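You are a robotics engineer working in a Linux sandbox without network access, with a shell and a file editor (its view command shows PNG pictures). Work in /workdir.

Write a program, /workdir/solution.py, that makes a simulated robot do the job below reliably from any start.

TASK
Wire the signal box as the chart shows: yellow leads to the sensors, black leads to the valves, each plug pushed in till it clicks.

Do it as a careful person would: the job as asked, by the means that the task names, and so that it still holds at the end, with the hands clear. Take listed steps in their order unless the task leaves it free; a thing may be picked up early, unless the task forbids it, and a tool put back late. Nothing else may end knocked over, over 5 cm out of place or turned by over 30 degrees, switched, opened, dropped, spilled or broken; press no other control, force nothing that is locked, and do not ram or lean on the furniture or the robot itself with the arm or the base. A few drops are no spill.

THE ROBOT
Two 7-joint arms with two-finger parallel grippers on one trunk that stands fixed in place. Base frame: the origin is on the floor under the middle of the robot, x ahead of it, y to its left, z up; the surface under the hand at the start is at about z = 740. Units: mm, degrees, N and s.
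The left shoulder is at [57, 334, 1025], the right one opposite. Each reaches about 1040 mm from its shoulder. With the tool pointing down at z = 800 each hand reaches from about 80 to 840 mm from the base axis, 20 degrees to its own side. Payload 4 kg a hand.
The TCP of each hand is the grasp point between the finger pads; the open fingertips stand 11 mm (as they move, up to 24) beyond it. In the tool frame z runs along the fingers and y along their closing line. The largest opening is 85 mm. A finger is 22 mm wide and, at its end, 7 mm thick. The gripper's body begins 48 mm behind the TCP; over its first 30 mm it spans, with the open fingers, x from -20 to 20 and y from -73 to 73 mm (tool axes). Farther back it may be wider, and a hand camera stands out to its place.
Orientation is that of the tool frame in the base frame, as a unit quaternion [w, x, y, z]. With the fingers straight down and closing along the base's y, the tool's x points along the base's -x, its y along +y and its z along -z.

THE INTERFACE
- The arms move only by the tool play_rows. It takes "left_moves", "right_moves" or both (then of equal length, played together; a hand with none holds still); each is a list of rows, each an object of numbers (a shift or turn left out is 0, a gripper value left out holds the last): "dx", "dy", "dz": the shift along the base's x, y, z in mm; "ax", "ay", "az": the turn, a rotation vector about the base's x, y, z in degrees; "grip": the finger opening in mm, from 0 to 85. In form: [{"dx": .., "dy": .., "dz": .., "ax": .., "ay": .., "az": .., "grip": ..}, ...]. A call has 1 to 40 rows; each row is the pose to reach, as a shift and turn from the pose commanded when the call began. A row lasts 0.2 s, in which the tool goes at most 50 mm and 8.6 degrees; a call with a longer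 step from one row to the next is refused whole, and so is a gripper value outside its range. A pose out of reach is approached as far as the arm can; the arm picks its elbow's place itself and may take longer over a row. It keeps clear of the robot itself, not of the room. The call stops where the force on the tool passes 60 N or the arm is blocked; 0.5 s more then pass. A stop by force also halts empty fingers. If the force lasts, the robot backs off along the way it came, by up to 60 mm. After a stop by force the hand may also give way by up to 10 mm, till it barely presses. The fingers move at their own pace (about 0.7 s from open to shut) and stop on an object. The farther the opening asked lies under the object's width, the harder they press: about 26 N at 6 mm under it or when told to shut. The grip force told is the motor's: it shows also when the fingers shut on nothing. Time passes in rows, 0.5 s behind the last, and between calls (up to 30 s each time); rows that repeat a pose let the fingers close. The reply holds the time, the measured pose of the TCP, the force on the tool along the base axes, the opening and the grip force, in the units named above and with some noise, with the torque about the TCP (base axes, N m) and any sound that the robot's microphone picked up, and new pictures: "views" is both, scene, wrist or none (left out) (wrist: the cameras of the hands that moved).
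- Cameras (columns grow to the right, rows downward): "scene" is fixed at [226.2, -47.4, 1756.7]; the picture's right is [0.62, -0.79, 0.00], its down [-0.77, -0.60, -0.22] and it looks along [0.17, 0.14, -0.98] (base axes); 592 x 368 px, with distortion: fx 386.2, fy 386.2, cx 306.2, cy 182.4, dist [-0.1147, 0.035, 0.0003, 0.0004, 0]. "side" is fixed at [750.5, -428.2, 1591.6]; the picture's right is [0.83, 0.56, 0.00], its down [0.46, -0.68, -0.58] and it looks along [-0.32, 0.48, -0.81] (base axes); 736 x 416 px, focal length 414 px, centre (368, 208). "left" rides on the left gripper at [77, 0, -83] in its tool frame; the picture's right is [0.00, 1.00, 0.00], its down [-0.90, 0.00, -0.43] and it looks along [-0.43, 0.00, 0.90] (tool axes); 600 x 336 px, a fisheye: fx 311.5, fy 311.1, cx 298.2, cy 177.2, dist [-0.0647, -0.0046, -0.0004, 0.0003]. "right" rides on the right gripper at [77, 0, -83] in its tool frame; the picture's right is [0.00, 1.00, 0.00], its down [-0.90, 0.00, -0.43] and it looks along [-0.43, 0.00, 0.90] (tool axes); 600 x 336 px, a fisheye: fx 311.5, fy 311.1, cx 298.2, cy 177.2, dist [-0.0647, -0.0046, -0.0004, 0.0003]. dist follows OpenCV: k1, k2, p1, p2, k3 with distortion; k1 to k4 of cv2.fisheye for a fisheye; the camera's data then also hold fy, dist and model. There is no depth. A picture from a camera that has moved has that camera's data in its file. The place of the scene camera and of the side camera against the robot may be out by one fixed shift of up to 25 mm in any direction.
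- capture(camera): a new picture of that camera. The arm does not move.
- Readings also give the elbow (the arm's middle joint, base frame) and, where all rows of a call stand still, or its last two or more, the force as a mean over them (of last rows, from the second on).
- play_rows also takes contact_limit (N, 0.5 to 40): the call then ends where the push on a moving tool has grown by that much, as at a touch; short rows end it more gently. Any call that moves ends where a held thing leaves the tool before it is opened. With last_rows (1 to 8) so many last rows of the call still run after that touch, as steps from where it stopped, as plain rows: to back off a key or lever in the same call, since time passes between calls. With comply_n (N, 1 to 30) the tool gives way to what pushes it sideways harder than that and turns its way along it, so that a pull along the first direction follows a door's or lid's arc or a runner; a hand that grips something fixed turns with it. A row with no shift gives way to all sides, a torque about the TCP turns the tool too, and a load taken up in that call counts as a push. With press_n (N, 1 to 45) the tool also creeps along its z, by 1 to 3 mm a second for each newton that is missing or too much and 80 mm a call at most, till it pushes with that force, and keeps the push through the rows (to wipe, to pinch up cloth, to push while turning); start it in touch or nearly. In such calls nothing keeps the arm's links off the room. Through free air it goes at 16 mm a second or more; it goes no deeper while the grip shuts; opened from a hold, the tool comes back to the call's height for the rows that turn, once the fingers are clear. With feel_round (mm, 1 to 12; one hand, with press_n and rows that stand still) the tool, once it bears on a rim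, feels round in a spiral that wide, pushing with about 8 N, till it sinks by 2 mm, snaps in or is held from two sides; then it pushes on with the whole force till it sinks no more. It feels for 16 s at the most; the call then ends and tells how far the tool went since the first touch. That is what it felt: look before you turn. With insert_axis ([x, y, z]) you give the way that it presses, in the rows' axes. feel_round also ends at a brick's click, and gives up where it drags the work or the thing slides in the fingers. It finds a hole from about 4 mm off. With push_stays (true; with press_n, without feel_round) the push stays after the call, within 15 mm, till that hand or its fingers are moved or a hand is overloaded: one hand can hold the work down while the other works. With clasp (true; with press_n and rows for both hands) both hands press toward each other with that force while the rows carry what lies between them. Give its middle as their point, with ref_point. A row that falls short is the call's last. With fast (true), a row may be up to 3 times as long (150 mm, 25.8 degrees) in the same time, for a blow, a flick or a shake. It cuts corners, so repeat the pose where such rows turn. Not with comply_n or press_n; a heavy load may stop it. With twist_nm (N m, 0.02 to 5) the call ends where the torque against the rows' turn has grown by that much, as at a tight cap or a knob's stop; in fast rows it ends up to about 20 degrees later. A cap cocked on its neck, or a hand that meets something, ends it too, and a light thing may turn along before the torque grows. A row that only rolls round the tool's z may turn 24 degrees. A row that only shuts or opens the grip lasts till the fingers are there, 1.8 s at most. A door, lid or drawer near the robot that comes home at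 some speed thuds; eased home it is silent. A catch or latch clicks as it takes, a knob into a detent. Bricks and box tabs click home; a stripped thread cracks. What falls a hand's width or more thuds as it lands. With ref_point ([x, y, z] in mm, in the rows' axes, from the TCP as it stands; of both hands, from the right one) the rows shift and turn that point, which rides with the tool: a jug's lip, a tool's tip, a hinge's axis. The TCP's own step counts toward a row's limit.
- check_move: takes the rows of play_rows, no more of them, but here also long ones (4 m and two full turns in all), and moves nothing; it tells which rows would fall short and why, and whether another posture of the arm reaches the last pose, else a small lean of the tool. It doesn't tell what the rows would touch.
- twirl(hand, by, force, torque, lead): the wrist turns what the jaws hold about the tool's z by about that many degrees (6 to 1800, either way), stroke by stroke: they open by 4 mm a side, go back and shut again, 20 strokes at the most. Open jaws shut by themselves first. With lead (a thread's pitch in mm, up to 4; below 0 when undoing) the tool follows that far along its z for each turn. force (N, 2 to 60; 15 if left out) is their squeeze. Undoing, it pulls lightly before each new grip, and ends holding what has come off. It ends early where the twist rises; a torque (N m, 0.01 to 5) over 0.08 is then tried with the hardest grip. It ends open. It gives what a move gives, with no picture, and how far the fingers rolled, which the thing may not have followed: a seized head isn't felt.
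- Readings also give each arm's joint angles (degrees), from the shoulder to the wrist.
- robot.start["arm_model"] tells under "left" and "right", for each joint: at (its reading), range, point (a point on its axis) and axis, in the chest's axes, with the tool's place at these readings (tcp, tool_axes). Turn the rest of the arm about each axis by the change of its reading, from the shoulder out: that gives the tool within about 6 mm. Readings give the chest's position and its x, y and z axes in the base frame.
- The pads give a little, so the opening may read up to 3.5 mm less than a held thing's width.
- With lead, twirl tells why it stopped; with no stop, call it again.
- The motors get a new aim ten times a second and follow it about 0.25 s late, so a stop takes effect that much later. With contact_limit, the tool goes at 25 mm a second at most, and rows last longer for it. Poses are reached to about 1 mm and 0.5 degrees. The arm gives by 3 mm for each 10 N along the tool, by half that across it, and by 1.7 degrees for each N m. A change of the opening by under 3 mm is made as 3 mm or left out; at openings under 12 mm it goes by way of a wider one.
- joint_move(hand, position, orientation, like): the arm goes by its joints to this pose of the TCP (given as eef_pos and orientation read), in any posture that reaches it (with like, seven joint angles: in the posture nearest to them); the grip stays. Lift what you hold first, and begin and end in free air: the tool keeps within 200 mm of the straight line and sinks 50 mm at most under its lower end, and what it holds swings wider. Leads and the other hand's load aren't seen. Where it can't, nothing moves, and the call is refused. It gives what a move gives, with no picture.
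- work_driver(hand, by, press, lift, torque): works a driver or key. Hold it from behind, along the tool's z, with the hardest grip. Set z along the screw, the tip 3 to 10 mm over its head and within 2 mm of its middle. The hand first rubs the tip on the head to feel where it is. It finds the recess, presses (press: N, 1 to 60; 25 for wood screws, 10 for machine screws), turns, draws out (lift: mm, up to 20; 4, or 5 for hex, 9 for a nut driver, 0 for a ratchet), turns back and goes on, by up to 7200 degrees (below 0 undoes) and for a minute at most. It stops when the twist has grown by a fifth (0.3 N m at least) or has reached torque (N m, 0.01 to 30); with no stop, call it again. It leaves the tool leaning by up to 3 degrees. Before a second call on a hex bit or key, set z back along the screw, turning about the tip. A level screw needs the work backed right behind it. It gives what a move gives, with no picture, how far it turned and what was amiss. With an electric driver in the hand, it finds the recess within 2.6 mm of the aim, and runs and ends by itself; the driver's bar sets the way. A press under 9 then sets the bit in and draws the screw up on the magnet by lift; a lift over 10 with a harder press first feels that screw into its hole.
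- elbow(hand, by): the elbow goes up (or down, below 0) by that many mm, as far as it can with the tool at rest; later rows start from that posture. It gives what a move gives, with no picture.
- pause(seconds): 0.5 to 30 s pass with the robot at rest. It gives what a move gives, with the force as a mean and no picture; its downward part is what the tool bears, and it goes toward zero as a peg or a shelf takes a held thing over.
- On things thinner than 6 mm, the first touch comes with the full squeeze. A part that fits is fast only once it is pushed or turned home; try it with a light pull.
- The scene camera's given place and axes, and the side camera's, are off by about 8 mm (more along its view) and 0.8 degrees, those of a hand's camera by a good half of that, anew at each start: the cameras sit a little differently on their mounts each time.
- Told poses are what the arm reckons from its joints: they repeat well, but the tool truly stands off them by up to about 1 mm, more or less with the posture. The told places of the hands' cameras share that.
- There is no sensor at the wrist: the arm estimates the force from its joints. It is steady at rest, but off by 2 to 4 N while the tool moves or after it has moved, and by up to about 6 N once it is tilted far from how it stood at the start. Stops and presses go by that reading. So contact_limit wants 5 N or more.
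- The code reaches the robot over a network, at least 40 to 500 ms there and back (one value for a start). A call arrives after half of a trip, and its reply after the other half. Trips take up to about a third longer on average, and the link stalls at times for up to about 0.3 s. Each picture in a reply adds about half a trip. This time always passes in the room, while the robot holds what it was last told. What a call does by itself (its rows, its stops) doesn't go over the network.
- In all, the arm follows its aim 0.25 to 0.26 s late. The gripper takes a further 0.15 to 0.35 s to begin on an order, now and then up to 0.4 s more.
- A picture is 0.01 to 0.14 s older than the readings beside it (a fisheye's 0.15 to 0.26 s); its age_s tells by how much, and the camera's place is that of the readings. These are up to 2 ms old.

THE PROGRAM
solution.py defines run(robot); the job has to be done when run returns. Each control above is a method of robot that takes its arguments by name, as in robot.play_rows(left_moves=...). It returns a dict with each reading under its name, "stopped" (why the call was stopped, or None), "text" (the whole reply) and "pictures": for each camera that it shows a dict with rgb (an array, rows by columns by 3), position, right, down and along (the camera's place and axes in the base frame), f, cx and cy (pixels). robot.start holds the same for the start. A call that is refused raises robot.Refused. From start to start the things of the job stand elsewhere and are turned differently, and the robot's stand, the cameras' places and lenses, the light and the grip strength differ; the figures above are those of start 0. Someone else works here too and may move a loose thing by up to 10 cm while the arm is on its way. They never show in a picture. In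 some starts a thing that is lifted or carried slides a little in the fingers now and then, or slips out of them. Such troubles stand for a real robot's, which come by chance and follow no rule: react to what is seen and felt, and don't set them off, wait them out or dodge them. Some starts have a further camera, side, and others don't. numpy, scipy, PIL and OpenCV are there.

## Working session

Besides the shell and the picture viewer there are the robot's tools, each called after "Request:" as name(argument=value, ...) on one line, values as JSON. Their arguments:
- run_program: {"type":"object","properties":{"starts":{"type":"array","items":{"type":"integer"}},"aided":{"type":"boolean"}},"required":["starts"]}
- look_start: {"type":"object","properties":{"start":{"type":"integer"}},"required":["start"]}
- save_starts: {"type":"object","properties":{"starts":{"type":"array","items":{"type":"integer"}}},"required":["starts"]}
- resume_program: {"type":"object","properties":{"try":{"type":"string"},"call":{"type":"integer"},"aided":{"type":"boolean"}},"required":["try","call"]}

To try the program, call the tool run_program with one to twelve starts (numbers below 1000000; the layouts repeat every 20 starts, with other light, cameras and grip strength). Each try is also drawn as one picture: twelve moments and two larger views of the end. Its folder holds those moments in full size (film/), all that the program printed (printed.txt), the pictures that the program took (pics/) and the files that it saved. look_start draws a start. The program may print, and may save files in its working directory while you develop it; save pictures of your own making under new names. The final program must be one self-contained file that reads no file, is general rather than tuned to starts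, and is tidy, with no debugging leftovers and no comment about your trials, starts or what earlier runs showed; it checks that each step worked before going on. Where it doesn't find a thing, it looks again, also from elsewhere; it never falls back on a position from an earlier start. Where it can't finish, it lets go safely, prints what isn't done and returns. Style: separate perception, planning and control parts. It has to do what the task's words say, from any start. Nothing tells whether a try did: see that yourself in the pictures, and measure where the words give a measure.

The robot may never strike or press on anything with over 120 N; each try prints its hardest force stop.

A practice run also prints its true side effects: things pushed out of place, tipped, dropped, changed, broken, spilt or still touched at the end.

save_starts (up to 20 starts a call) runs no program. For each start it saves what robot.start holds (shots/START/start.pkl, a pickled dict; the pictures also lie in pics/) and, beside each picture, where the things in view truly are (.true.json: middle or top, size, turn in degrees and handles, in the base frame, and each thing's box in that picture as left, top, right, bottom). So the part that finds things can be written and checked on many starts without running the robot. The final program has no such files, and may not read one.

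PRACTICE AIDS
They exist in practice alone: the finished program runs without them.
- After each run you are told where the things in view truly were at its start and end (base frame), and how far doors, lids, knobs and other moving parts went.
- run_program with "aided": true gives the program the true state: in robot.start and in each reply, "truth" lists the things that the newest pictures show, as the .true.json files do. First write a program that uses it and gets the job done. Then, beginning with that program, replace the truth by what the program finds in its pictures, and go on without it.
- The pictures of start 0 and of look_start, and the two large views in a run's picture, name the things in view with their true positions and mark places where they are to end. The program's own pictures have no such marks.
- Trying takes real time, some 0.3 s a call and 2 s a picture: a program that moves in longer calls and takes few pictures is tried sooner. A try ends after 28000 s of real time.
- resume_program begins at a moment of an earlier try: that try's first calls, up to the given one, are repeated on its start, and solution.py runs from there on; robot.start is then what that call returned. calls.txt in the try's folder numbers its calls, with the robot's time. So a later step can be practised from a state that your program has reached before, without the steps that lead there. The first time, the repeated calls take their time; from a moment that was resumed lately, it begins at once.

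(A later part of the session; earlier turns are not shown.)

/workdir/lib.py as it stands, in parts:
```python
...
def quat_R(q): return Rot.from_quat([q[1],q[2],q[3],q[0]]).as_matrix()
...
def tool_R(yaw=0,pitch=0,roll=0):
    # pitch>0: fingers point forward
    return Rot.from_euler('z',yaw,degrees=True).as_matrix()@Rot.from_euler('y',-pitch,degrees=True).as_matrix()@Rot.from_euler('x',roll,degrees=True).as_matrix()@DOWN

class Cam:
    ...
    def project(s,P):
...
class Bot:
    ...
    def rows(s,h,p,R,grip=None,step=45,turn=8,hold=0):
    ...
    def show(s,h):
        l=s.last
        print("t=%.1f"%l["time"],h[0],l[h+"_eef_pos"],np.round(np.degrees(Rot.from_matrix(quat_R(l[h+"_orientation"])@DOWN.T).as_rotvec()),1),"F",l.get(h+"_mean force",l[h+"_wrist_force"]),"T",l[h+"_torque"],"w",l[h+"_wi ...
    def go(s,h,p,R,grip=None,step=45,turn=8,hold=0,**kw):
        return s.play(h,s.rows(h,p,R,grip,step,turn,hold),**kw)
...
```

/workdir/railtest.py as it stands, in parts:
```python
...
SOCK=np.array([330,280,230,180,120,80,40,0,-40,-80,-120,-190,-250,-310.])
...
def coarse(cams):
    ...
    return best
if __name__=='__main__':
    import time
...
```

```bash
cd /workdir; cat > solution.py <<'EOF'
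import sys; sys.path.insert(0,'/workdir')
from lib import *
from railtest import coarse
def run(robot):
    b=Bot(robot); b.show=lambda h: None
    sc,o,yaw=coarse([Cam(robot.start['pictures'][h]) for h in('left','right')])
    data=[]
    def view(h,tag,u,v,z,pitch,yaw=0,roll=0):
        p=[o[0]-u,o[1]+v,z]
        b.go(h,p,tool_R(yaw,pitch,roll),hold=1)
        r=robot.capture(camera=h); l=b.last
        err=np.linalg.norm(np.array(l[h+'_eef_pos'])-p)
        if err>2.5 or l['stopped']: print(h,tag,round(err,1),l['stopped'])
        data.append(dict(tag=tag,hand=h,pic=r['pictures'][h],pos=l[h+'_eef_pos'],quat=l[h+'_orientation'],joints=l[h+'_joint angles'],truth=r.get('truth')))
    for h,s,other in (('left',1,'right'),('right',-1,'left')):
        b.go(other,[450,-s*480,1080],tool_R())
        view(h,'far',263,s*200,1057,0)
        view(h,'near',313,s*290,917,0); view(h,'near',313,s*80,917,0)
        view(h,'near',123,s*80,917,0); view(h,'near',123,s*290,917,0)
        view(h,'cal',70,s*250,840,25)
        view(h,'cal',50,s*250,820,12,0,-s*20)
        view(h,'cal',50,s*150,815,8,s*25)
        view(h,'cal',60,s*150,870,45)
        view(h,'cal',70,s*60,840,25,-s*25)
        view(h,'cal',50,s*60,820,15,0,-s*20)
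        view(h,'cal',35,s*120,800,15)
        view(h,'label',60,s*60,900,15); view(h,'label',60,s*250,900,15)
        view(h,'chart',20,0,1040,47)
    pickle.dump(dict(o=o,data=data),open('data.pkl','wb'))
EOF
```

```text
(no output)
```

Request:
run_program(starts=[0,4,9,12], aided=true)

```text
start 0: the program ran to its end; ended at 70 s after 62 calls; force stops 0; side effects: none; picture: runs/006_start0/film.png
truly, at the start (base frame, mm): yellow lead middle [346.0, 329.0, 743.0]; yellow plug middle [472.0, 330.0, 746.0], turned -101.0 degrees; yellow plug middle [463.0, 281.0, 746.0], turned -101.0 degrees; yellow lead middle [424.0, 228.0, 743.0]; yellow plug middle [549.0, 242.0, 746.0], turned -95.0 degrees; yellow plug middle [545.0, 193.0, 746.0], turned -95.0 degrees; yellow lead middle [349.0, 58.0, 743.0]; yellow plug middle [455.0, 126.0, 746.0], turned -69.0 degrees; yellow plug middle [473.0, 79.0, 746.0], turned -69.0 degrees; yellow lead middle [418.0, -35.0, 743.0]; yellow plug middle [541.0, -4.0, 746.0], turned -87.0 degrees; yellow plug middle [543.0, -54.0, 746.0], turned -87.0 degrees; black lead middle [383.0, -128.0, 743.0]; black plug middle [507.0, -102.0, 746.0], turned -90.0 degrees; black plug middle [507.0, -152.0, 746.0], turned -90.0 degrees; black lead middle [361.0, -195.0, 744.0]
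truly, at the end (base frame, mm): yellow lead middle [346.0, 329.0, 743.0]; yellow plug middle [472.0, 330.0, 746.0], turned -101.0 degrees; yellow plug middle [463.0, 281.0, 746.0], turned -101.0 degrees; yellow lead middle [424.0, 228.0, 743.0]; yellow plug middle [549.0, 242.0, 746.0], turned -95.0 degrees; yellow plug middle [545.0, 193.0, 746.0], turned -95.0 degrees; yellow lead middle [349.0, 58.0, 743.0]; yellow plug middle [455.0, 126.0, 746.0], turned -69.0 degrees; yellow plug middle [473.0, 79.0, 746.0], turned -69.0 degrees; yellow lead middle [418.0, -35.0, 743.0]; yellow plug middle [541.0, -4.0, 746.0], turned -87.0 degrees; yellow plug middle [543.0, -54.0, 746.0], turned -87.0 degrees; black lead middle [383.0, -128.0, 743.0]; black plug middle [507.0, -102.0, 746.0], turned -90.0 degrees; black plug middle [507.0, -152.0, 746.0], turned -90.0 degrees; black lead middle [361.0, -195.0, 744.0]

start 4: the program ran to its end; ended at 78 s after 62 calls; force stops 0; side effects: none; picture: runs/006_start4/film.png
truly, at the start (base frame, mm): yellow lead middle [539.0, 344.0, 743.0]; yellow plug middle [659.0, 303.0, 746.0], turned -120.0 degrees; yellow plug middle [633.0, 260.0, 746.0], turned -120.0 degrees; yellow lead middle [521.0, 91.0, 744.0]; yellow plug middle [611.0, 179.0, 746.0], turned -58.0 degrees; yellow plug middle [636.0, 141.0, 747.0], turned -59.0 degrees; yellow lead middle [561.0, 109.0, 746.0]; yellow plug middle [677.0, 101.0, 747.0], turned 97.0 degrees; yellow plug middle [675.0, 56.0, 746.0], turned 60.0 degrees; yellow lead middle [547.0, -77.0, 743.0]; yellow plug middle [658.0, -15.0, 746.0], turned -72.0 degrees; yellow plug middle [673.0, -63.0, 746.0], turned -72.0 degrees; black lead middle [551.0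, -202.0, 744.0]; black plug middle [643.0, -106.0, 746.0], turned -54.0 degrees; black plug middle [661.0, -156.0, 746.0], turned -51.0 degrees; black lead middle [474.0, -305.0, 744.0]
truly, at the end (base frame, mm): yellow lead middle [539.0, 344.0, 743.0]; yellow plug middle [659.0, 303.0, 746.0], turned -120.0 degrees; yellow plug middle [633.0, 260.0, 746.0], turned -120.0 degrees; yellow lead middle [521.0, 91.0, 744.0]; yellow plug middle [611.0, 179.0, 746.0], turned -58.0 degrees; yellow plug middle [636.0, 141.0, 747.0], turned -59.0 degrees; yellow lead middle [561.0, 109.0, 746.0]; yellow plug middle [677.0, 101.0, 747.0], turned 97.0 degrees; yellow plug middle [675.0, 56.0, 746.0], turned 60.0 degrees; yellow lead middle [547.0, -77.0, 743.0]; yellow plug middle [658.0, -15.0, 746.0], turned -72.0 degrees; yellow plug middle [673.0, -63.0, 746.0], turned -72.0 degrees; black lead middle [551.0, -202.0, 744.0]; black plug middle [643.0, -106.0, 746.0], turned -54.0 degrees; black plug middle [661.0, -156.0, 746.0], turned -51.0 degrees; black lead middle [474.0, -305.0, 744.0]

start 9: the program ran to its end; ended at 65 s after 62 calls; force stops 0; side effects: none; picture: runs/006_start9/film.png
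truly, at the start (base frame, mm): yellow lead middle [523.0, 266.0, 743.0]; yellow plug middle [650.0, 264.0, 746.0], turned -102.0 degrees; yellow plug middle [639.0, 216.0, 746.0], turned -102.0 degrees; yellow lead middle [514.0, 100.0, 743.0]; yellow plug middle [633.0, 142.0, 746.0], turned -82.0 degrees; yellow plug middle [641.0, 93.0, 746.0], turned -82.0 degrees; yellow lead middle [510.0, -53.0, 743.0]; yellow plug middle [613.0, 10.0, 746.0], turned -76.0 degrees; yellow plug middle [640.0, -34.0, 746.0], turned -69.0 degrees; yellow lead middle [454.0, -83.0, 745.0]; yellow plug middle [583.0, -103.0, 747.0], turned -105.0 degrees; yellow plug middle [558.0, -144.0, 746.0], turned -104.0 degrees; black lead middle [431.0, -199.0, 743.0]; black plug middle [557.0, -182.0, 746.0], turned -94.0 degrees; black plug middle [553.0, -232.0, 746.0], turned -94.0 degrees; black lead middle [525.0, -241.0, 744.0]
truly, at the end (base frame, mm): yellow lead middle [523.0, 266.0, 743.0]; yellow plug middle [650.0, 264.0, 746.0], turned -102.0 degrees; yellow plug middle [639.0, 216.0, 746.0], turned -102.0 degrees; yellow lead middle [514.0, 100.0, 743.0]; yellow plug middle [633.0, 142.0, 746.0], turned -82.0 degrees; yellow plug middle [641.0, 93.0, 746.0], turned -82.0 degrees; yellow lead middle [510.0, -53.0, 743.0]; yellow plug middle [613.0, 10.0, 746.0], turned -76.0 degrees; yellow plug middle [640.0, -34.0, 746.0], turned -69.0 degrees; yellow lead middle [454.0, -83.0, 745.0]; yellow plug middle [583.0, -103.0, 747.0], turned -105.0 degrees; yellow plug middle [558.0, -144.0, 746.0], turned -104.0 degrees; black lead middle [431.0, -199.0, 743.0]; black plug middle [557.0, -182.0, 746.0], turned -94.0 degrees; black plug middle [553.0, -232.0, 746.0],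 turned -94.0 degrees; black lead middle [525.0, -241.0, 744.0]

start 12: the program ran to its end; ended at 75 s after 62 calls; force stops 0; side effects: none; picture: runs/006_start12/film.png
truly, at the start (base frame, mm): yellow lead middle [406.0, 306.0, 743.0]; yellow plug middle [524.0, 351.0, 746.0], turned -80.0 degrees; yellow plug middle [532.0, 302.0, 746.0], turned -80.0 degrees; yellow lead middle [317.0, 125.0, 744.0]; yellow plug middle [442.0, 147.0, 746.0], turned -90.0 degrees; yellow plug middle [441.0, 98.0, 746.0], turned -91.0 degrees; yellow lead middle [407.0, 151.0, 743.0]; yellow plug middle [533.0, 165.0, 746.0], turned -95.0 degrees; yellow plug middle [529.0, 115.0, 746.0], turned -95.0 degrees; yellow lead middle [389.0, 60.0, 743.0]; yellow plug middle [514.0, 82.0, 746.0], turned -91.0 degrees; yellow plug middle [513.0, 32.0, 746.0], turned -91.0 degrees; black lead middle [339.0, -174.0, 745.0]; black plug middle [438.0, -93.0, 747.0], turned -58.0 degrees; black plug middle [459.0, -137.0, 747.0], turned -62.0 degrees; black lead middle [415.0, -174.0, 744.0]
truly, at the end (base frame, mm): yellow lead middle [406.0, 306.0, 743.0]; yellow plug middle [524.0, 351.0, 746.0], turned -80.0 degrees; yellow plug middle [532.0, 302.0, 746.0], turned -80.0 degrees; yellow lead middle [317.0, 125.0, 744.0]; yellow plug middle [442.0, 147.0, 746.0], turned -90.0 degrees; yellow plug middle [441.0, 98.0, 746.0], turned -91.0 degrees; yellow lead middle [407.0, 151.0, 743.0]; yellow plug middle [533.0, 165.0, 746.0], turned -95.0 degrees; yellow plug middle [529.0, 115.0, 746.0], turned -95.0 degrees; yellow lead middle [389.0, 60.0, 743.0]; yellow plug middle [514.0, 82.0, 746.0], turned -91.0 degrees; yellow plug middle [513.0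, 32.0, 746.0], turned -91.0 degrees; black lead middle [339.0, -174.0, 745.0]; black plug middle [438.0, -93.0, 747.0], turned -58.0 degrees; black plug middle [459.0, -137.0, 747.0], turned -62.0 degrees; black lead middle [415.0, -174.0, 744.0]
```

```bash
cd /workdir; ls runs
```

```text
002_start0
003_start0
004_start0
005_start0
006_start0
006_start12
006_start4
006_start9
```

```bash
cd /workdir; cat runs/006_start*/printed.txt; cat > show.py <<'EOF'
import sys,pickle,cv2,numpy as np
d=pickle.load(open(sys.argv[1],'rb'))['data']; s=float(sys.argv[2]); cols=int(sys.argv[3])
idx=[int(a) for a in sys.argv[4:]]
ims=[cv2.resize(d[i]['pic']['rgb'][::-1,::-1,::-1],None,fx=s,fy=s,interpolation=cv2.INTER_CUBIC) for i in idx]
while len(ims)%cols: ims.append(ims[0]*0)
cv2.imwrite('tmp/a.png',np.vstack([np.hstack(ims[i:i+cols]) for i in range(0,len(ims),cols)]))
EOF
python3 show.py runs/006_start12/data.pkl 1.0 3 0 1 2 3 4 11 12 13 14 15 16 17 18 26 28
```

```text
(no output)
```

View /workdir/tmp/a.png

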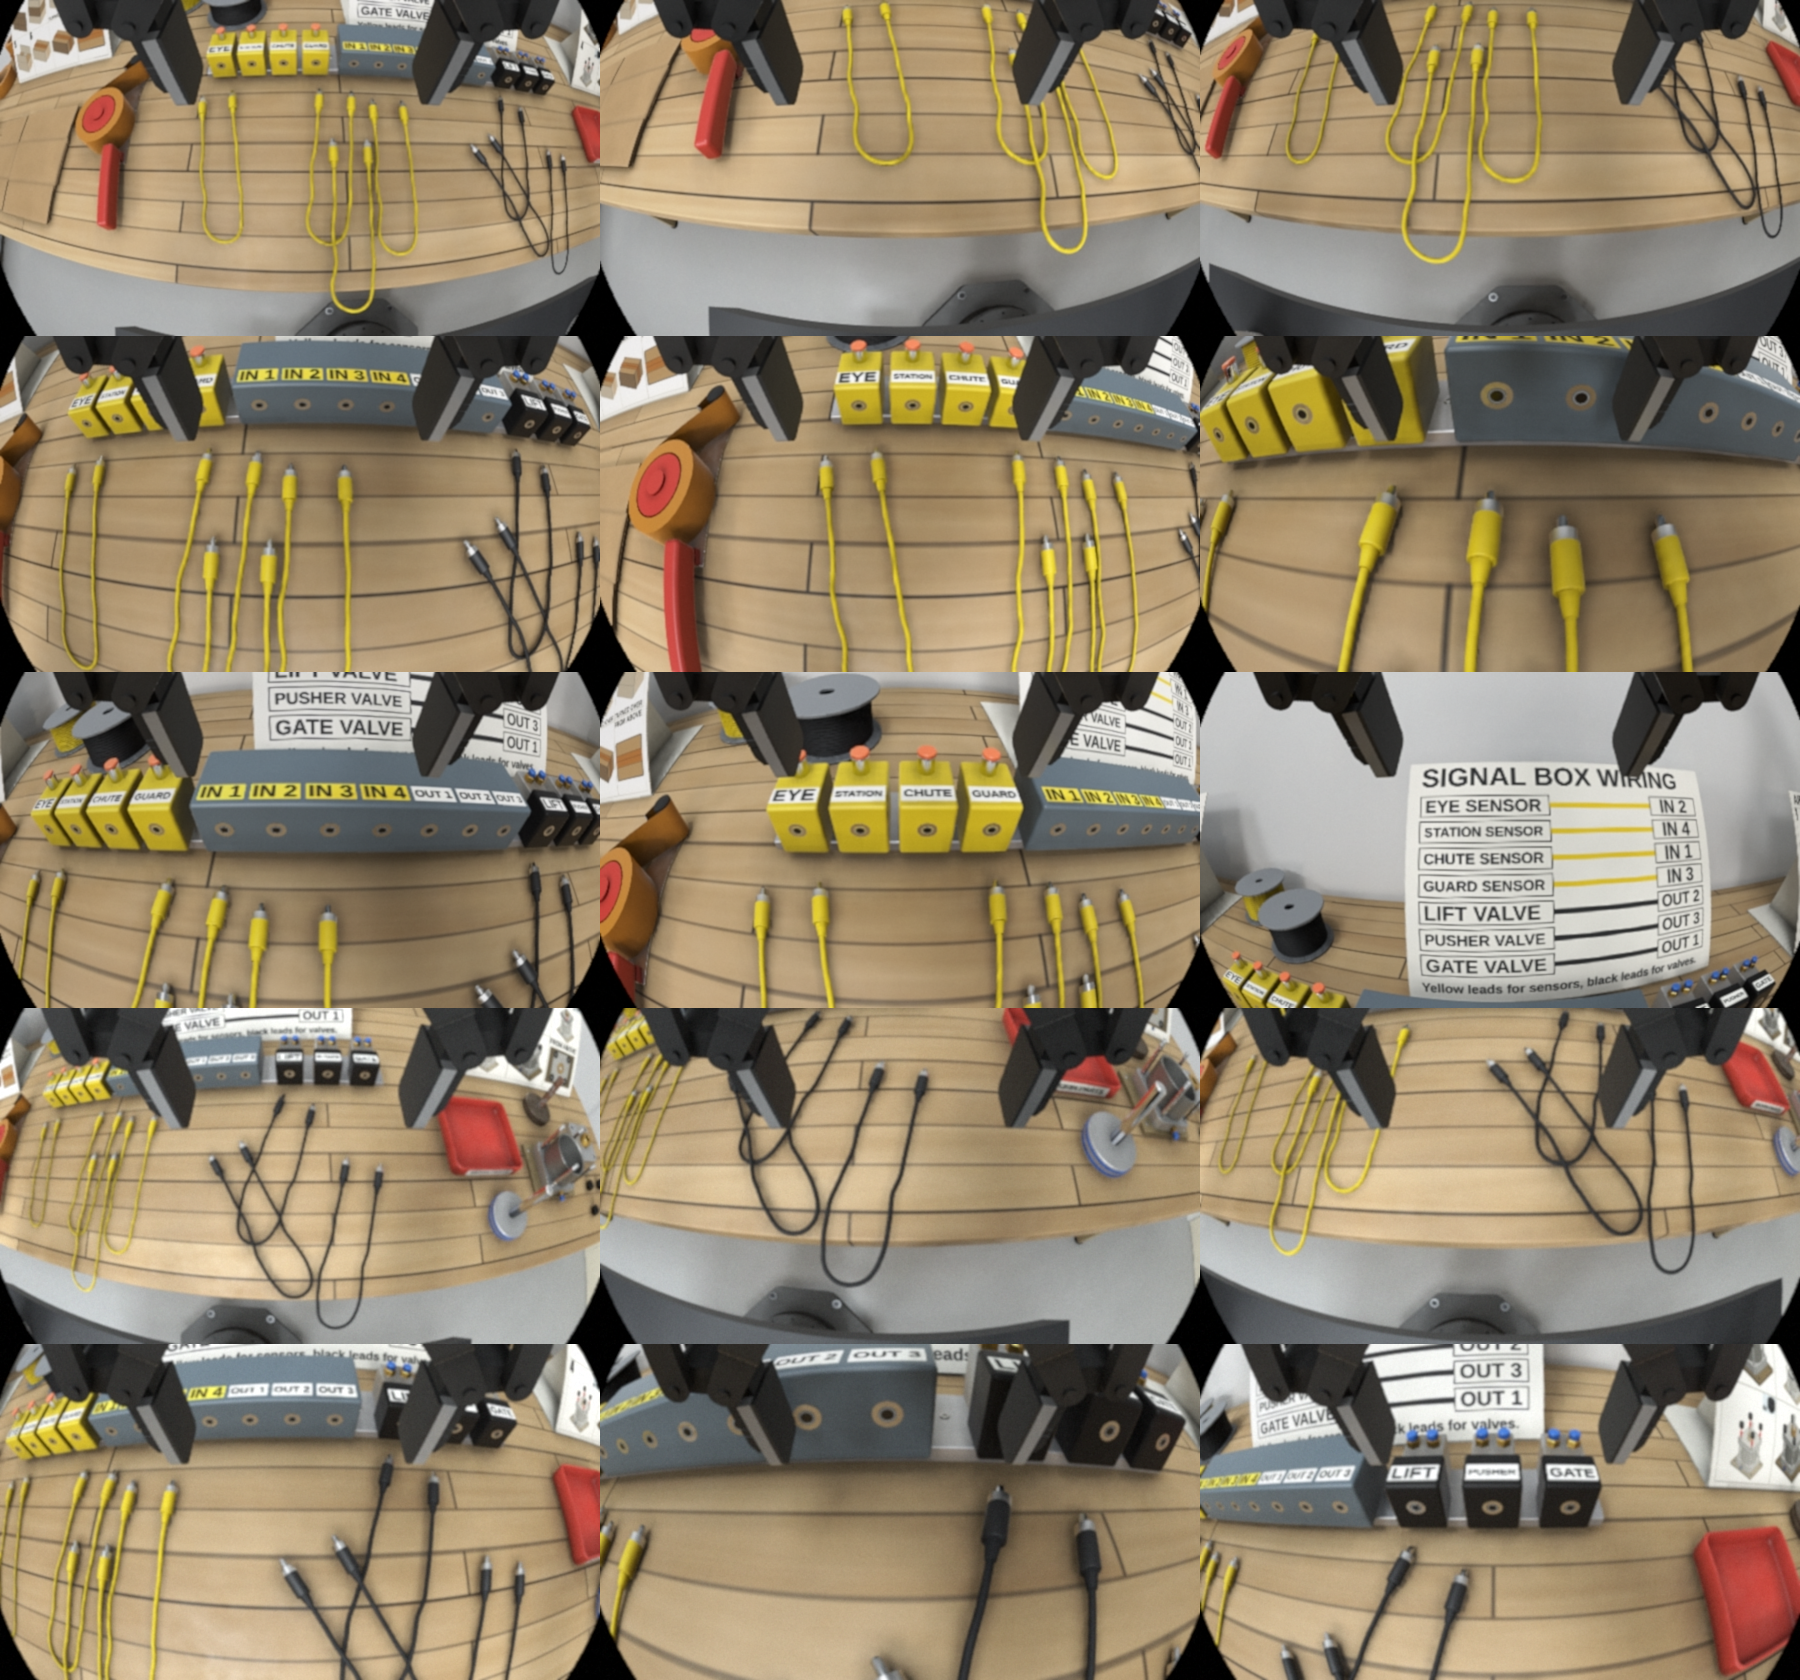

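```bash
cd /workdir; cat > caltest.py <<'EOF'
from lib import *
from railtest import SOCK
from scipy.optimize import least_squares
import sys, copy
MOUNT_P=np.array([77,0,-83.]); a=np.radians(25.5)
MOUNT_R=np.array([[0,1,0],[-np.cos(a),0,-np.sin(a)],[-np.sin(a),0,np.cos(a)]])
def sock_pos(rail):
    x,y,z,yaw=rail[:4]
    return np.stack([x-np.sin(yaw)*SOCK,y+np.cos(yaw)*SOCK,np.full(14,z)],-1)
S=0.5
g=np.arange(-10.5,10.51,S); rr=np.hypot(*np.meshgrid(g,g))
edges=[-1,3.0,4.0,7.5,10.2]
ZON=[np.clip((rr-lo)/S+.5,0,1)*np.clip((hi-rr)/S+.5,0,1) for lo,hi in zip(edges,edges[1:])]
ZON=[z.astype(np.float32) for z in ZON]
def find_socket(cam,P,yaw,search):
    t=np.arange(-10.5-search,10.51+search,S); A,B=np.meshgrid(t,t)
    side=np.array([-np.sin(yaw),np.cos(yaw),0]); Q=P+A[...,None]*side+B[...,None]*np.array([0,0,1.])
    uv=cam.project(Q).astype(np.float32)
    c=cam.project(P)
    if not(8<c[0]<592 and 8<c[1]<328): return None
    im=np.sqrt(cv2.remap(cam.rgb.astype(np.float32),uv[...,0],uv[...,1],cv2.INTER_LINEAR,borderMode=cv2.BORDER_REPLICATE))
    def corr(img,k): 
        n=k.shape[0]//2
        return cv2.filter2D(img,-1,k)[n:-n,n:-n]
    allz=sum(ZON); N=allz.sum(); mean=corr(im,allz)/N
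    tot=corr((im**2).sum(-1),allz)-N*(mean**2).sum(-1)
    ms=[corr(im,z)/z.sum() for z in ZON]
    btw=sum(z.sum()*((m-mean)**2).sum(-1) for z,m in zip(ZON,ms))
    r2=btw/(tot+N*0.02)
    r2=np.where(ms[2].sum(-1)>ms[0].sum(-1)+1,r2,0)
    i,j=np.unravel_index(r2.argmax(),r2.shape)
    if not(0<i<r2.shape[0]-1 and 0<j<r2.shape[1]-1): return None
    def sub(a,b,c): return 0.5*(a-c)/(a-2*b+c-1e-9)
    di=sub(*btw[i-1:i+2,j]) ; dj=sub(*btw[i,j-1:j+2])
    di=sub(*r2[i-1:i+2,j]) ; dj=sub(*r2[i,j-1:j+2])
    return cam.project(P+(-search+(j+dj)*S)*side+np.array([0,0,-search+(i+di)*S])),r2[i,j]
def corrected(d,he,mode):
    c=Cam(d['pic'])
    if mode=='tcp':
        Rt=c.R.T@MOUNT_R
        c.pos=np.array(d['pos'])+Rt@MOUNT_P
    c.pos=c.pos+c.R.T@he[3:]; c.R=Rot.from_rotvec(he[:3]).as_matrix()@c.R
    return c
def solve(D,o,mode,free=False,verbose=True):
    p=np.zeros(16+(42 if free else 0)); p[:4]=[o[0],o[1],782,0]
    he=lambda p,d:p[4:10] if d['hand']=='left' else p[10:16]
    def socks(p): return sock_pos(p)+(p[16:].reshape(14,3) if free else 0)
    for search in (12,4,2):
        obs=[]
        for k,d in enumerate(D):
            c=corrected(d,he(p,d),mode); P=socks(p); ids=[];uv=[];w=[]
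            for i in range(14):
                v=P[i]-c.pos; dist=np.linalg.norm(v)
                if dist>330 or v[0]/dist<0.4: continue
                r=find_socket(c,P[i],p[3],search)
                if r is not None and r[1]>0.55: ids.append(i);uv.append(r[0]);w.append(r[1])
            if ids: obs.append((d,ids,np.array(uv),w))
        def res(p):
            P=socks(p)
            return np.concatenate([(corrected(d,he(p,d),mode).project(P[ids])-uv).ravel() for d,ids,uv,w in obs]+[p[4:7]/.01*.3,p[7:10]/5*.3,p[10:13]/.01*.3,p[13:16]/5*.3,p[16:]/2])
        s=least_squares(res,p,loss='soft_l1',f_scale=.7,x_scale='jac'); p=s.x
    r=res(p)[:2*sum(len(o[1]) for o in obs)]
    if verbose:
        print(mode,len(r)//2,'rms',np.round(np.sqrt(np.mean(r**2)),2),'rail',np.round(p[:3],2),np.round(np.degrees(p[3]),2),'L',np.round(np.degrees(p[4:7]),2),np.round(p[7:10],2),'R',np.round(np.degrees(p[10:13]),2),np.round(p[13:16],2))
        if free: print(np.round(p[16:].reshape(14,3).T,1))
    return p,obs
if __name__=='__main__':
  for s in (0,4,9,12):
    d=pickle.load(open(f'runs/006_start{s}/data.pkl','rb'))
    D=[x for x in d['data'] if x['tag'] in('cal','label')]
    for mode in('cam','tcp'): p,obs=solve(D,d['o'],mode)
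    solve(D,d['o'],'cam',True)
    print(np.round([Cam(x['pic']).pos-x['pos']-Cam(x['pic']).R.T@MOUNT_R@MOUNT_P for x in D],1).T)
EOF
python3 caltest.py
```

```text
cam 128 rms 0.35 rail [581.97  -9.87 782.35] 0.08 L [ 0.06  0.15 -0.01] [ 1.96  0.28 -3.98] R [0.41 0.42 0.36] [-0.51  4.1   0.51]
tcp 128 rms 0.32 rail [580.87  -9.7  782.66] 0.11 L [0.16 0.14 0.  ] [ 1.32  0.6  -4.49] R [0.39 0.4  0.39] [-0.33  4.3   0.83]
cam 128 rms 0.3 rail [581.73  -9.93 782.26] 0.14 L [ 0.03  0.11 -0.02] [ 1.75  0.24 -4.04] R [0.36 0.37 0.33] [-0.58  3.96  0.86]
[[ 0.1 -0.2 -0.2 -0.3  0.1  0.3  0.3  0.2  0.1  0.  -0.1  0.2  0.  -0.4]
 [-0.5 -0.4 -0.3 -0.2  0.1 -0.  -0.1 -0.   0.1  0.1  0.1  0.3  0.3  0.5]
 [ 0.5  0.4  0.5  0.4  0.2 -0.1 -0.1 -0.1 -0.1 -0.2 -0.2 -0.5 -0.5 -0.3]]
[[ 1.2  1.3  1.2  1.1  0.9  1.   1.2  1.2  1.5  1.5  1.3  1.5  1.4  1.5
   1.5  1.3  1.5  1.2]
 [-1.  -0.3 -0.3 -0.7 -0.8 -0.7 -0.8 -0.4 -1.1 -0.   0.2 -0.1  0.1  0.2
   0.1  0.1  0.2  0.3]
 [ 0.8  0.7  0.9  0.5  0.5  0.6  0.3  0.6  0.5 -0.4 -0.4 -0.4 -0.7 -0.4
  -0.5 -0.5 -0.2 -0.7]]
cam 140 rms 0.3 rail [731.05 -58.72 782.12] 0.13 L [ 0.06 -0.08 -0.13] [-0.02 -1.46 -1.97] R [-0.18 -0.52  0.4 ] [ 4.34 -7.52  0.2 ]
tcp 140 rms 0.21 rail [730.64 -58.92 782.46] 0.04 L [ 0.13 -0.04 -0.19] [-0.   -0.28 -2.16] R [-0.23 -0.46  0.33] [ 5.35 -7.28  0.57]
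cam 140 rms 0.28 rail [731.05 -58.8  782.12] 0.14 L [ 0.04 -0.06 -0.13] [-0.   -1.42 -1.86] R [-0.16 -0.53  0.42] [ 4.28 -7.57  0.17]
[[ 0.2 -0.1  0.   0.   0.  -0.  -0.  -0.1 -0.1 -0.2 -0.1  0.1  0.1  0.2]
 [-0.1 -0.4 -0.1 -0.   0.1  0.1  0.1  0.1  0.1  0.   0.1  0.1 -0.  -0.1]
 [-0.2  0.   0.1  0.   0.  -0.   0.   0.   0.   0.1  0.  -0.  -0.  -0. ]]
[[ 0.9  1.3  1.2  1.   1.3  1.2  1.   1.1  1.   0.9  1.2  1.   0.9  0.6
   1.1  0.8  0.9  0.9]
 [-0.1 -0.5  0.8 -0.1  0.1  0.4  0.2  0.2 -0.   0.8  1.1  0.7  1.3  1.4
   0.8  1.1  0.7  1.1]
 [ 0.9  0.4  0.9  0.7  0.9  0.8  0.6  1.3  0.5 -0.6 -0.6 -0.5 -0.3 -0.8
  -0.1 -0.4 -1.1 -0.1]]
cam 127 rms 0.58 rail [ 680.44 -109.92  782.13] 0.06 L [-0.11 -0.17 -0.14] [ 2.03  0.94 -7.41] R [-0.2   0.16  0.09] [3.61 5.47 2.77]
tcp 127 rms 0.57 rail [ 680.49 -108.85  781.65] 0.03 L [-0.19 -0.11 -0.11] [ 2.43  1.17 -7.66] R [-0.26  0.16  0.05] [3.43 5.18 3.29]
cam 128 rms 0.53 rail [ 680.42 -109.78  782.25] 0.14 L [-0.09 -0.22 -0.24] [ 2.04  1.01 -7.85] R [-0.21  0.07  0.12] [3.52 5.4  3.2 ]
[[ 0.1 -0.   0.   0.2  0.  -0.  -0.  -0.1 -0.5 -0.  -0.   0.1  0.1  0.1]
 [-0.  -0.   0.1 -0.  -0.1 -0.1 -0.2 -0.1 -0.2  0.   0.   0.2  0.3  0.2]
 [ 1.3  1.1  0.7  0.4  0.  -0.1 -0.2 -0.2 -0.1 -0.4 -0.5 -0.5 -0.5 -0.4]]
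[[-0.1 -0.3 -0.2 -0.3 -0.5 -0.4 -0.5 -0.2 -0.5  0.3  0.3  0.2 -0.1  0.2
   0.   0.2 -0.   0.2]
 [-0.9 -1.2 -0.8 -0.9 -0.6 -0.7 -0.6 -0.7 -1.2 -1.  -0.8 -1.5 -1.3 -1.3
  -1.1 -1.3 -1.2 -0.9]
 [ 0.7  0.6  0.6  0.6  0.7  0.6  0.4  0.2  0.8 -0.3 -0.3 -0.2 -0.  -0.4
  -0.3 -0.3 -0.3 -0.1]]
cam 134 rms 0.46 rail [580.23  -9.54 781.73] 0.02 L [-0.09 -0.41 -0.06] [1.36 0.06 3.86] R [ 0.03  0.6  -0.08] [-0.96  5.51 -1.67]
tcp 135 rms 0.34 rail [580.76 -10.33 782.03] 0.08 L [-0.04 -0.45 -0.05] [1.39 0.78 3.68] R [ 0.13  0.57 -0.04] [-0.96  5.06 -1.42]
cam 134 rms 0.44 rail [580.35  -9.46 781.61] 0.07 L [-0.01 -0.43 -0.07] [ 1.41 -0.21  3.73] R [ 0.01  0.54 -0.1 ] [-1.15  5.53 -1.38]
[[ 0.1  0.1 -0.1 -0.1  0.1  0.1 -0.1 -0.1  0.1 -0.  -0.2 -0.1  0.1  0.1]
 [ 0.3  0.2  0.1  0.1  0.1 -0.  -0.1 -0.1 -0.  -0.1 -0.  -0.1 -0.1 -0.3]
 [ 0.2  0.3  0.3  0.1  0.1  0.   0.1  0.2  0.  -0.  -0.  -0.2 -0.4 -0.6]]
[[ 0.3  0.1 -0.1 -0.2  0.1 -0.   0.4  0.2  0.4 -0.5 -0.6 -0.4 -0.7 -0.6
  -0.6 -0.8 -0.6 -0.5]
 [ 0.9  1.1  1.2  0.9  0.8  0.8  1.3  0.9  1.4  0.8  1.2  1.   0.8  1.4
   0.8  0.9  0.8  1.2]
 [ 0.6  0.4  0.2  0.3  0.5  0.5  0.6  0.3  0.5 -0.2 -0.6 -0.8 -0.7 -0.3
  -0.5 -0.6 -0.5 -0.6]]
```

```bash
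cd /workdir; cat >> lib.py <<'EOF'

class Bot2(Bot):
    """tracks the commanded pose"""
    def __init__(s,robot,cmd=None):
        super().__init__(robot); s.cmd={h:Bot.pose(s,h) for h in('left','right') if h+'_eef_pos' in s.last}; s.quiet=False
        if cmd: s.cmd.update(cmd)
    def pose(s,h): return s.cmd[h]
    def play(s,h,rows,**kw):
        s.last=s.r.play_rows(**{h+'_moves':rows},**kw)
        if not s.quiet: s.show(h)
        if s.last['stopped']: s.cmd[h]=Bot.pose(s,h)
        else:
            r=rows[-1]; p,R=s.cmd[h]
            s.cmd[h]=(p+np.array([r.get(k,0) for k in('dx','dy','dz')]),Rot.from_rotvec([r.get(k,0) for k in('ax','ay','az')],degrees=True).as_matrix()@R)
        return s.last
EOF
cat > solution.py <<'EOF'
import sys; sys.path.insert(0,'/workdir')
from lib import *
def plug(b):
    r=b.r.capture(camera='left')
    return [ (t['centre'],t.get('yaw'),t.get('tilt')) for t in r['truth'] if 'plug' in t['name'] and t['centre'][2]>760]
def run(robot):
    b=Bot2(robot); h='left'; b.quiet=True
    for dy,dz in [(0,0),(1,0),(-1,0),(1.5,0),(-1.5,0),(2,0),(-2,0),(0,1),(0,-1),(0,1.5),(0,-1.5),(0,2),(0,-2),(0,2.5),(0,-2.5)]:
        p=np.array([552,-10+dy,800.5+dz])
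        b.go(h,p,tool_R(0),hold=1); p0=b.last[h+'_eef_pos']; f0=np.array(b.last[h+'_wrist_force'])
        b.go(h,p+[9.5,0,0],tool_R(0),step=2,hold=2)
        print((dy,dz),p0,b.last[h+'_eef_pos'],np.round(b.last[h+'_mean force']-f0,1),b.last.get('heard'))
        b.go(h,p-[3,0,0],tool_R(0))
    print(plug(b))
    for pitch in (0,3,-3,6,-6,9,-9):
        R=tool_R(0,pitch); tip=np.array([-26.2,0,18.5])
        b.go(h,np.array([578,-10,782])-R@tip,R,hold=1)
        for k in range(6):
            b.go(h,b.cmd[h][0]+[13 if k==0 else 3,0,0],R,step=2,hold=1)
            print(pitch,np.round(b.last[h+'_eef_pos']+quat_R(b.last[h+'_orientation'])@tip,1),b.last[h+'_wrist_force'],b.last.get('heard'))
            if b.last.get('heard'): break
        print(plug(b))
        b.cmd[h]=(b.cmd[h][0],R)
        for k in range(12):
            b.go(h,b.cmd[h][0]+[-3,0,0],R,step=2,hold=1)
            if pitch==0: print('  pull',b.last[h+'_eef_pos'],b.last[h+'_wrist_force'],b.last.get('heard'))
            if b.last[h+'_eef_pos'][0]<553: break
        print(plug(b),b.last[h+'_eef_pos'],b.last[h+'_width'])
EOF
```

```text
(no output)
```

Request:
resume_program(try="003_start0", call=13, aided=true)

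```text
start 0: the program ran to its end; ended at 205 s after 162 calls; force stops 0; side effects: wr plug3a is still touched; picture: runs/007_start0/film.png
truly, at the start (base frame, mm): yellow lead middle [346.0, 329.0, 743.0]; yellow plug middle [472.0, 330.0, 746.0], turned -101.0 degrees; yellow plug middle [463.0, 281.0, 746.0], turned -101.0 degrees; yellow lead middle [424.0, 228.0, 743.0]; yellow plug middle [549.0, 242.0, 746.0], turned -95.0 degrees; yellow plug middle [545.0, 193.0, 746.0], turned -95.0 degrees; yellow lead middle [349.0, 58.0, 743.0]; yellow plug middle [455.0, 126.0, 746.0], turned -69.0 degrees; yellow plug middle [473.0, 79.0, 746.0], turned -69.0 degrees; yellow lead middle [418.0, -35.0, 743.0]; yellow plug middle [541.0, -4.0, 746.0], turned -87.0 degrees; yellow plug middle [543.0, -54.0, 746.0], turned -87.0 degrees; black lead middle [383.0, -128.0, 743.0]; black plug middle [507.0, -102.0, 746.0], turned -90.0 degrees; black plug middle [507.0, -152.0, 746.0], turned -90.0 degrees; black lead middle [361.0, -195.0, 744.0]
truly, at the end (base frame, mm): yellow lead middle [346.0, 329.0, 743.0]; yellow plug middle [472.0, 330.0, 746.0], turned -101.0 degrees; yellow plug middle [463.0, 281.0, 746.0], turned -101.0 degrees; yellow lead middle [424.0, 228.0, 743.0]; yellow plug middle [549.0, 242.0, 746.0], turned -95.0 degrees; yellow plug middle [545.0, 193.0, 746.0], turned -95.0 degrees; yellow lead middle [349.0, 58.0, 743.0]; yellow plug middle [455.0, 126.0, 746.0], turned -69.0 degrees; yellow plug middle [473.0, 79.0, 746.0], turned -69.0 degrees; yellow lead middle [426.0, -45.0, 755.0]; yellow plug middle [544.0, -10.0, 787.0], turned -89.0 degrees; yellow plug middle [549.0, -109.0, 747.0], turned -106.0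 degrees; black lead middle [383.0, -128.0, 743.0]; black plug middle [507.0, -110.0, 747.0], turned -96.0 degrees; black plug middle [507.0, -152.0, 746.0], turned -90.0 degrees; black lead middle [361.0, -195.0, 744.0]
91.9  -9.8 782.6] [-12.0, 5.3, 4.0] snap
[([566.0, -10.0, 783.0], -90.0, 87)]
  pull [565.7, -9.8, 801.3] [-7.4, 3.5, 1.6] None
  pull [565.6, -9.7, 801.2] [-0.4, 2.5, -0.2] None
  pull [565.5, -9.7, 801.1] [4.7, 1.4, -1.6] None
  pull [563.5, -9.7, 801.2] [10.0, -0.4, -1.6] None
  pull [555.9, -10.5, 801.2] [2.0, 1.9, 0.6] pop
  pull [552.9, -9.9, 801.3] [2.3, 1.2, -0.9] None
[([554.0, -10.0, 783.0], -90.0, 88)] [552.9, -9.9, 801.3] 12.8
3 [586.4  -9.8 783. ] [-9.3, 4.3, 4.9] None
3 [587.2  -9.8 782.8] [-12.0, 6.5, 5.5] None
3 [592.  -10.  782.9] [-9.2, 4.9, 4.9] snap
[([567.0, -10.0, 782.0], -90.0, 90)]
[([554.0, -11.0, 781.0], -90.0, 91)] [552.1, -10.4, 799.6] 12.8
-3 [586.   -9.9 782.9] [-8.6, 6.0, 5.0] None
-3 [586.7  -9.9 782.7] [-13.4, 6.6, 6.7] None
-3 [587.  -10.  782.7] [-16.2, 6.7, 7.4] None
-3 [587.3 -10.1 782.6] [-21.2, 8.6, 8.9] None
-3 [592.3 -10.3 781.3] [-19.9, 6.4, 4.9] snap
[([567.0, -10.0, 783.0], -89.0, 87)]
[([550.0, -10.0, 784.0], -89.0, 88)] [550.6, -9.7, 802.6] 12.8
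6 [585.9  -9.8 781.8] [-9.1, 4.0, 1.4] None
6 [586.6  -9.7 782. ] [-12.5, 5.6, 2.3] None
6 [587.2  -9.8 782. ] [-17.1, 7.5, 4.1] None
6 [587.6  -9.9 782. ] [-20.4, 8.2, 5.0] None
6 [588.1 -10.  781.6] [-22.8, 9.4, 5.9] None
6 [590.1 -10.  780.8] [-24.7, 9.7, 6.3] None
[([562.0, -10.0, 779.0], -91.0, 98)]
[([552.0, -11.0, 781.0], -91.0, 99)] [551.1, -10.6, 798.6] 12.8
-6 [587.4  -9.9 780.7] [-5.0, 3.4, -1.4] None
-6 [588.4  -9.8 780.8] [-9.9, 2.8, 0.1] None
-6 [588.8  -9.9 780.7] [-13.8, 3.4, 0.8] None
-6 [589.1  -9.9 780.5] [-17.6, 5.3, 2.3] None
-6 [589.7 -10.1 780.4] [-21.1, 6.1, 4.6] None
-6 [593.1 -10.  779.8] [-23.5, 7.8, 3.9] None
[([565.0, -10.0, 783.0], -89.0, 86)]
[([548.0, -10.0, 786.0], -89.0, 87)] [551.6, -10.0, 803.6] 12.8
9 [587.8 -10.1 781.2] [-4.1, 4.4, 1.5] None
9 [588.  -10.  781.3] [-8.0, 5.5, 2.4] None
9 [588.2 -10.  781.4] [-13.7, 6.9, 4.2] None
9 [588.5 -10.  781.5] [-18.6, 8.4, 5.6] None
9 [588.7 -10.  781.2] [-22.5, 9.1, 6.0] None
9 [589.6  -9.9 780.1] [-26.7, 10.6, 5.1] None
[([561.0, -10.0, 776.0], -93.0, 104)]
[([550.0, -10.0, 778.0], -92.0, 106)] [550.9, -9.9, 796.5] 12.8
-9 [586.1 -10.7 781.5] [-7.8, 2.9, 0.6] None
-9 [588.9  -9.9 778.3] [-6.5, 3.6, -2.8] None
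-9 [590.2 -10.  778.4] [-8.6, 2.3, -2.8] None
-9 [591.   -9.9 778.3] [-12.8, 4.3, -1.7] None
-9 [591.2  -9.9 778.2] [-17.3, 6.2, 0.3] None
-9 [591.3  -9.9 778.2] [-23.2, 8.7, 1.7] None
[([562.0, -10.0, 784.0], -89.0, 86)]
[([544.0, -10.0, 787.0], -89.0, 85)] [550.1, -10.1, 805.0] 12.8
```

```bash
cd /workdir; head -c 3500 runs/007_start0/printed.txt
```

```text
(0, 0) [552.4, -10.4, 801.1] [558.1, -9.9, 800.8] [-5.4  2.7  2.7] None
(1, 0) [552.1, -8.9, 801.0] [558.4, -9.8, 800.9] [-3.2  2.7  0.3] None
(-1, 0) [551.5, -11.2, 800.5] [558.4, -10.2, 800.7] [-8.   2.9  1.1] None
(1.5, 0) [552.5, -8.6, 800.7] [558.5, -9.6, 800.6] [-3.8  0.9 -1. ] None
(-1.5, 0) [551.5, -11.7, 801.0] [558.3, -10.2, 800.7] [-7.9  2.3  2.6] None
(2, 0) [551.7, -7.7, 800.9] [557.8, -9.6, 800.8] [-5.7  1.3 -2.8] None
(-2, 0) [551.8, -12.4, 800.7] [558.4, -10.1, 800.5] [-6.   1.4 -0.6] None
(0, 1) [552.1, -10.4, 801.6] [558.3, -9.7, 801.1] [-6.5  1.8  0.5] None
(0, -1) [552.1, -10.1, 799.5] [558.5, -9.8, 800.7] [-5.4  4.9  4.6] None
(0, 1.5) [551.8, -10.1, 802.6] [558.2, -9.8, 800.7] [-7.6  0.3 -2.1] None
(0, -1.5) [552.3, -10.4, 799.6] [558.8, -9.9, 800.6] [-6.6  3.6  3.1] None
(0, 2) [552.4, -10.3, 803.1] [558.6, -9.9, 801.4] [-7.6  1.6  2.4] None
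(0, -2) [552.1, -10.1, 798.7] [557.3, -10.5, 799.3] [-10.3   1.7   3.4] None
(0, 2.5) [551.8, -10.6, 803.4] [558.7, -9.9, 801.7] [-4.9 -2.  -0.1] None
(0, -2.5) [551.5, -9.8, 798.5] [556.6, -10.3, 798.9] [-8.   2.1  3.2] None
[([550.0, -10.0, 781.0], -89.0, 88)]
0 [586.2 -10.1 782.8] [-8.2, 4.4, 4.7] None
0 [587.4  -9.9 783.1] [-10.7, 6.0, 5.5] None
0 [591.9  -9.8 782.6] [-12.0, 5.3, 4.0] snap
[([566.0, -10.0, 783.0], -90.0, 87)]
  pull [565.7, -9.8, 801.3] [-7.4, 3.5, 1.6] None
  pull [565.6, -9.7, 801.2] [-0.4, 2.5, -0.2] None
  pull [565.5, -9.7, 801.1] [4.7, 1.4, -1.6] None
  pull [563.5, -9.7, 801.2] [10.0, -0.4, -1.6] None
  pull [555.9, -10.5, 801.2] [2.0, 1.9, 0.6] pop
  pull [552.9, -9.9, 801.3] [2.3, 1.2, -0.9] None
[([554.0, -10.0, 783.0], -90.0, 88)] [552.9, -9.9, 801.3] 12.8
3 [586.4  -9.8 783. ] [-9.3, 4.3, 4.9] None
3 [587.2  -9.8 782.8] [-12.0, 6.5, 5.5] None
3 [592.  -10.  782.9] [-9.2, 4.9, 4.9] snap
[([567.0, -10.0, 782.0], -90.0, 90)]
[([554.0, -11.0, 781.0], -90.0, 91)] [552.1, -10.4, 799.6] 12.8
-3 [586.   -9.9 782.9] [-8.6, 6.0, 5.0] None
-3 [586.7  -9.9 782.7] [-13.4, 6.6, 6.7] None
-3 [587.  -10.  782.7] [-16.2, 6.7, 7.4] None
-3 [587.3 -10.1 782.6] [-21.2, 8.6, 8.9] None
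-3 [592.3 -10.3 781.3] [-19.9, 6.4, 4.9] snap
[([567.0, -10.0, 783.0], -89.0, 87)]
[([550.0, -10.0, 784.0], -89.0, 88)] [550.6, -9.7, 802.6] 12.8
6 [585.9  -9.8 781.8] [-9.1, 4.0, 1.4] None
6 [586.6  -9.7 782. ] [-12.5, 5.6, 2.3] None
6 [587.2  -9.8 782. ] [-17.1, 7.5, 4.1] None
6 [587.6  -9.9 782. ] [-20.4, 8.2, 5.0] None
6 [588.1 -10.  781.6] [-22.8, 9.4, 5.9] None
6 [590.1 -10.  780.8] [-24.7, 9.7, 6.3] None
[([562.0, -10.0, 779.0], -91.0, 98)]
[([552.0, -11.0, 781.0], -91.0, 99)] [551.1, -10.6, 798.6] 12.8
-6 [587.4  -9.9 780.7] [-5.0, 3.4, -1.4] None
-6 [588.4  -9.8 780.8] [-9.9, 2.8, 0.1] None
-6 [588.8  -9.9 780.7] [-13.8, 3.4, 0.8] None
-6 [589.1  -9.9 780.5] [-17.6, 5.3, 2.3] None
-6 [589.7 -10.1 780.4] [-21.1, 6.1, 4.6] None
-6 [593.1 -10.  779.8] [-23.5, 7.8, 3.9] None
[([565.0, -10.0, 783.0], -89.0, 86)]
[([548.0, -10.0, 786.0], -89.0, 87)] [551.6, -10.0, 803.6] 12.8
9 [587.8 -10.1 781.2] [-4.1, 4.4, 1.5] None
9 [588.  -10.  781.3] [-8.0, 5.5, 2.4] None
9 [588.2 -10.  781.4] [-13.7, 6.9, 4.2] None
9 [588.5 -10.  781.5] [-18.6, 8.4, 5.6] None
9 [588.7 -10.  781.2] [-22.5, 9.1, 6.0] None
9 [589.6  -9.9 780.1] [-26.7, 10.6, 5.1] None
[([561.0, -10.0, 776.0], -93.0, 104)]
[([550.0, -10.0, 778.0], -92.0, 106)] [550.9, -9.9, 796.5] 12.8
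-9 [586.1 -10.7 781.5] [-7.8, 2.9, 0.6] None
-9 [588.9  -9.9 778.3] [-6.5, 3.6, -2.8] None
-9 [590.2 -10.  778.4] [-8.6, 2.3, -2.8] None
-9 [591
```

```bash
cd /workdir; cat > griptest.py <<'EOF'
from caltest import *
import itertools
def tip(w): return 24.3-13.3*(w/85)**2.6
def parts(w):
    t=tip(w); h=w/2
    out=[]
    for s in(1,-1):
        out.append([(x,s*y,z) for x in(-11,11) for y,z in((h,t),(h+7.5,t),(h,t-38),(h+15,t-20),(h+15,t-38))])
        out.append([(x,s*y,z) for x in(-19,19) for y,z in((h+1,t-37),(h+13,t-37),(12,-75),(h+32,t-46),(h+32,t-58),(40,-75))])
    return out
ims=[]
d=pickle.load(open('runs/006_start0/data.pkl','rb')); D=[x for x in d['data'] if x['tag'] in('cal','label')]
p,_=solve(D,d['o'],'tcp')
items=[(d['data'][1],p[4:10],85),(d['data'][16],p[10:16],85)]
for f,w in(('shot002',30),('shot004',12.8)):
    items.append((dict(pic=pickle.load(open(f'runs/003_start0/{f}.pkl','rb')),pos=[0,0,0]),p[4:10],w))
for x,he,w in items:
    c=corrected(x,he,'tcp'); Rt=Cam(x['pic']).R.T@MOUNT_R
    im=cv2.resize(c.rgb[...,::-1],None,fx=3,fy=3,interpolation=cv2.INTER_CUBIC); im=(255*(im/255.)**.6).astype(np.uint8)
    for q in parts(w):
        uv=c.project(np.array(x['pos'])+np.array(q)@Rt.T)
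        cv2.polylines(im,[cv2.convexHull(((uv+.5)*3-.5).astype(np.int32))],True,(0,0,255),1)
    ims.append(im[560:][::-1,::-1])
cv2.imwrite('tmp/a.png',np.vstack(ims))
EOF
python3 griptest.py; python3 - <<'EOF'
import json,glob,collections
print(collections.Counter(t['tilt'] for f in glob.glob('/workdir/shots/*/pics/000_scene.true.json') for t in json.load(open(f))['things'] if 'tilt' in t))
EOF
```

```text
tcp 128 rms 0.32 rail [580.87  -9.7  782.66] 0.11 L [0.16 0.14 0.  ] [ 1.32  0.6  -4.49] R [0.39 0.4  0.39] [-0.33  4.3   0.83]
Counter({90: 189, 88: 5, 89: 3, 93: 1, 92: 1, 94: 1})
```

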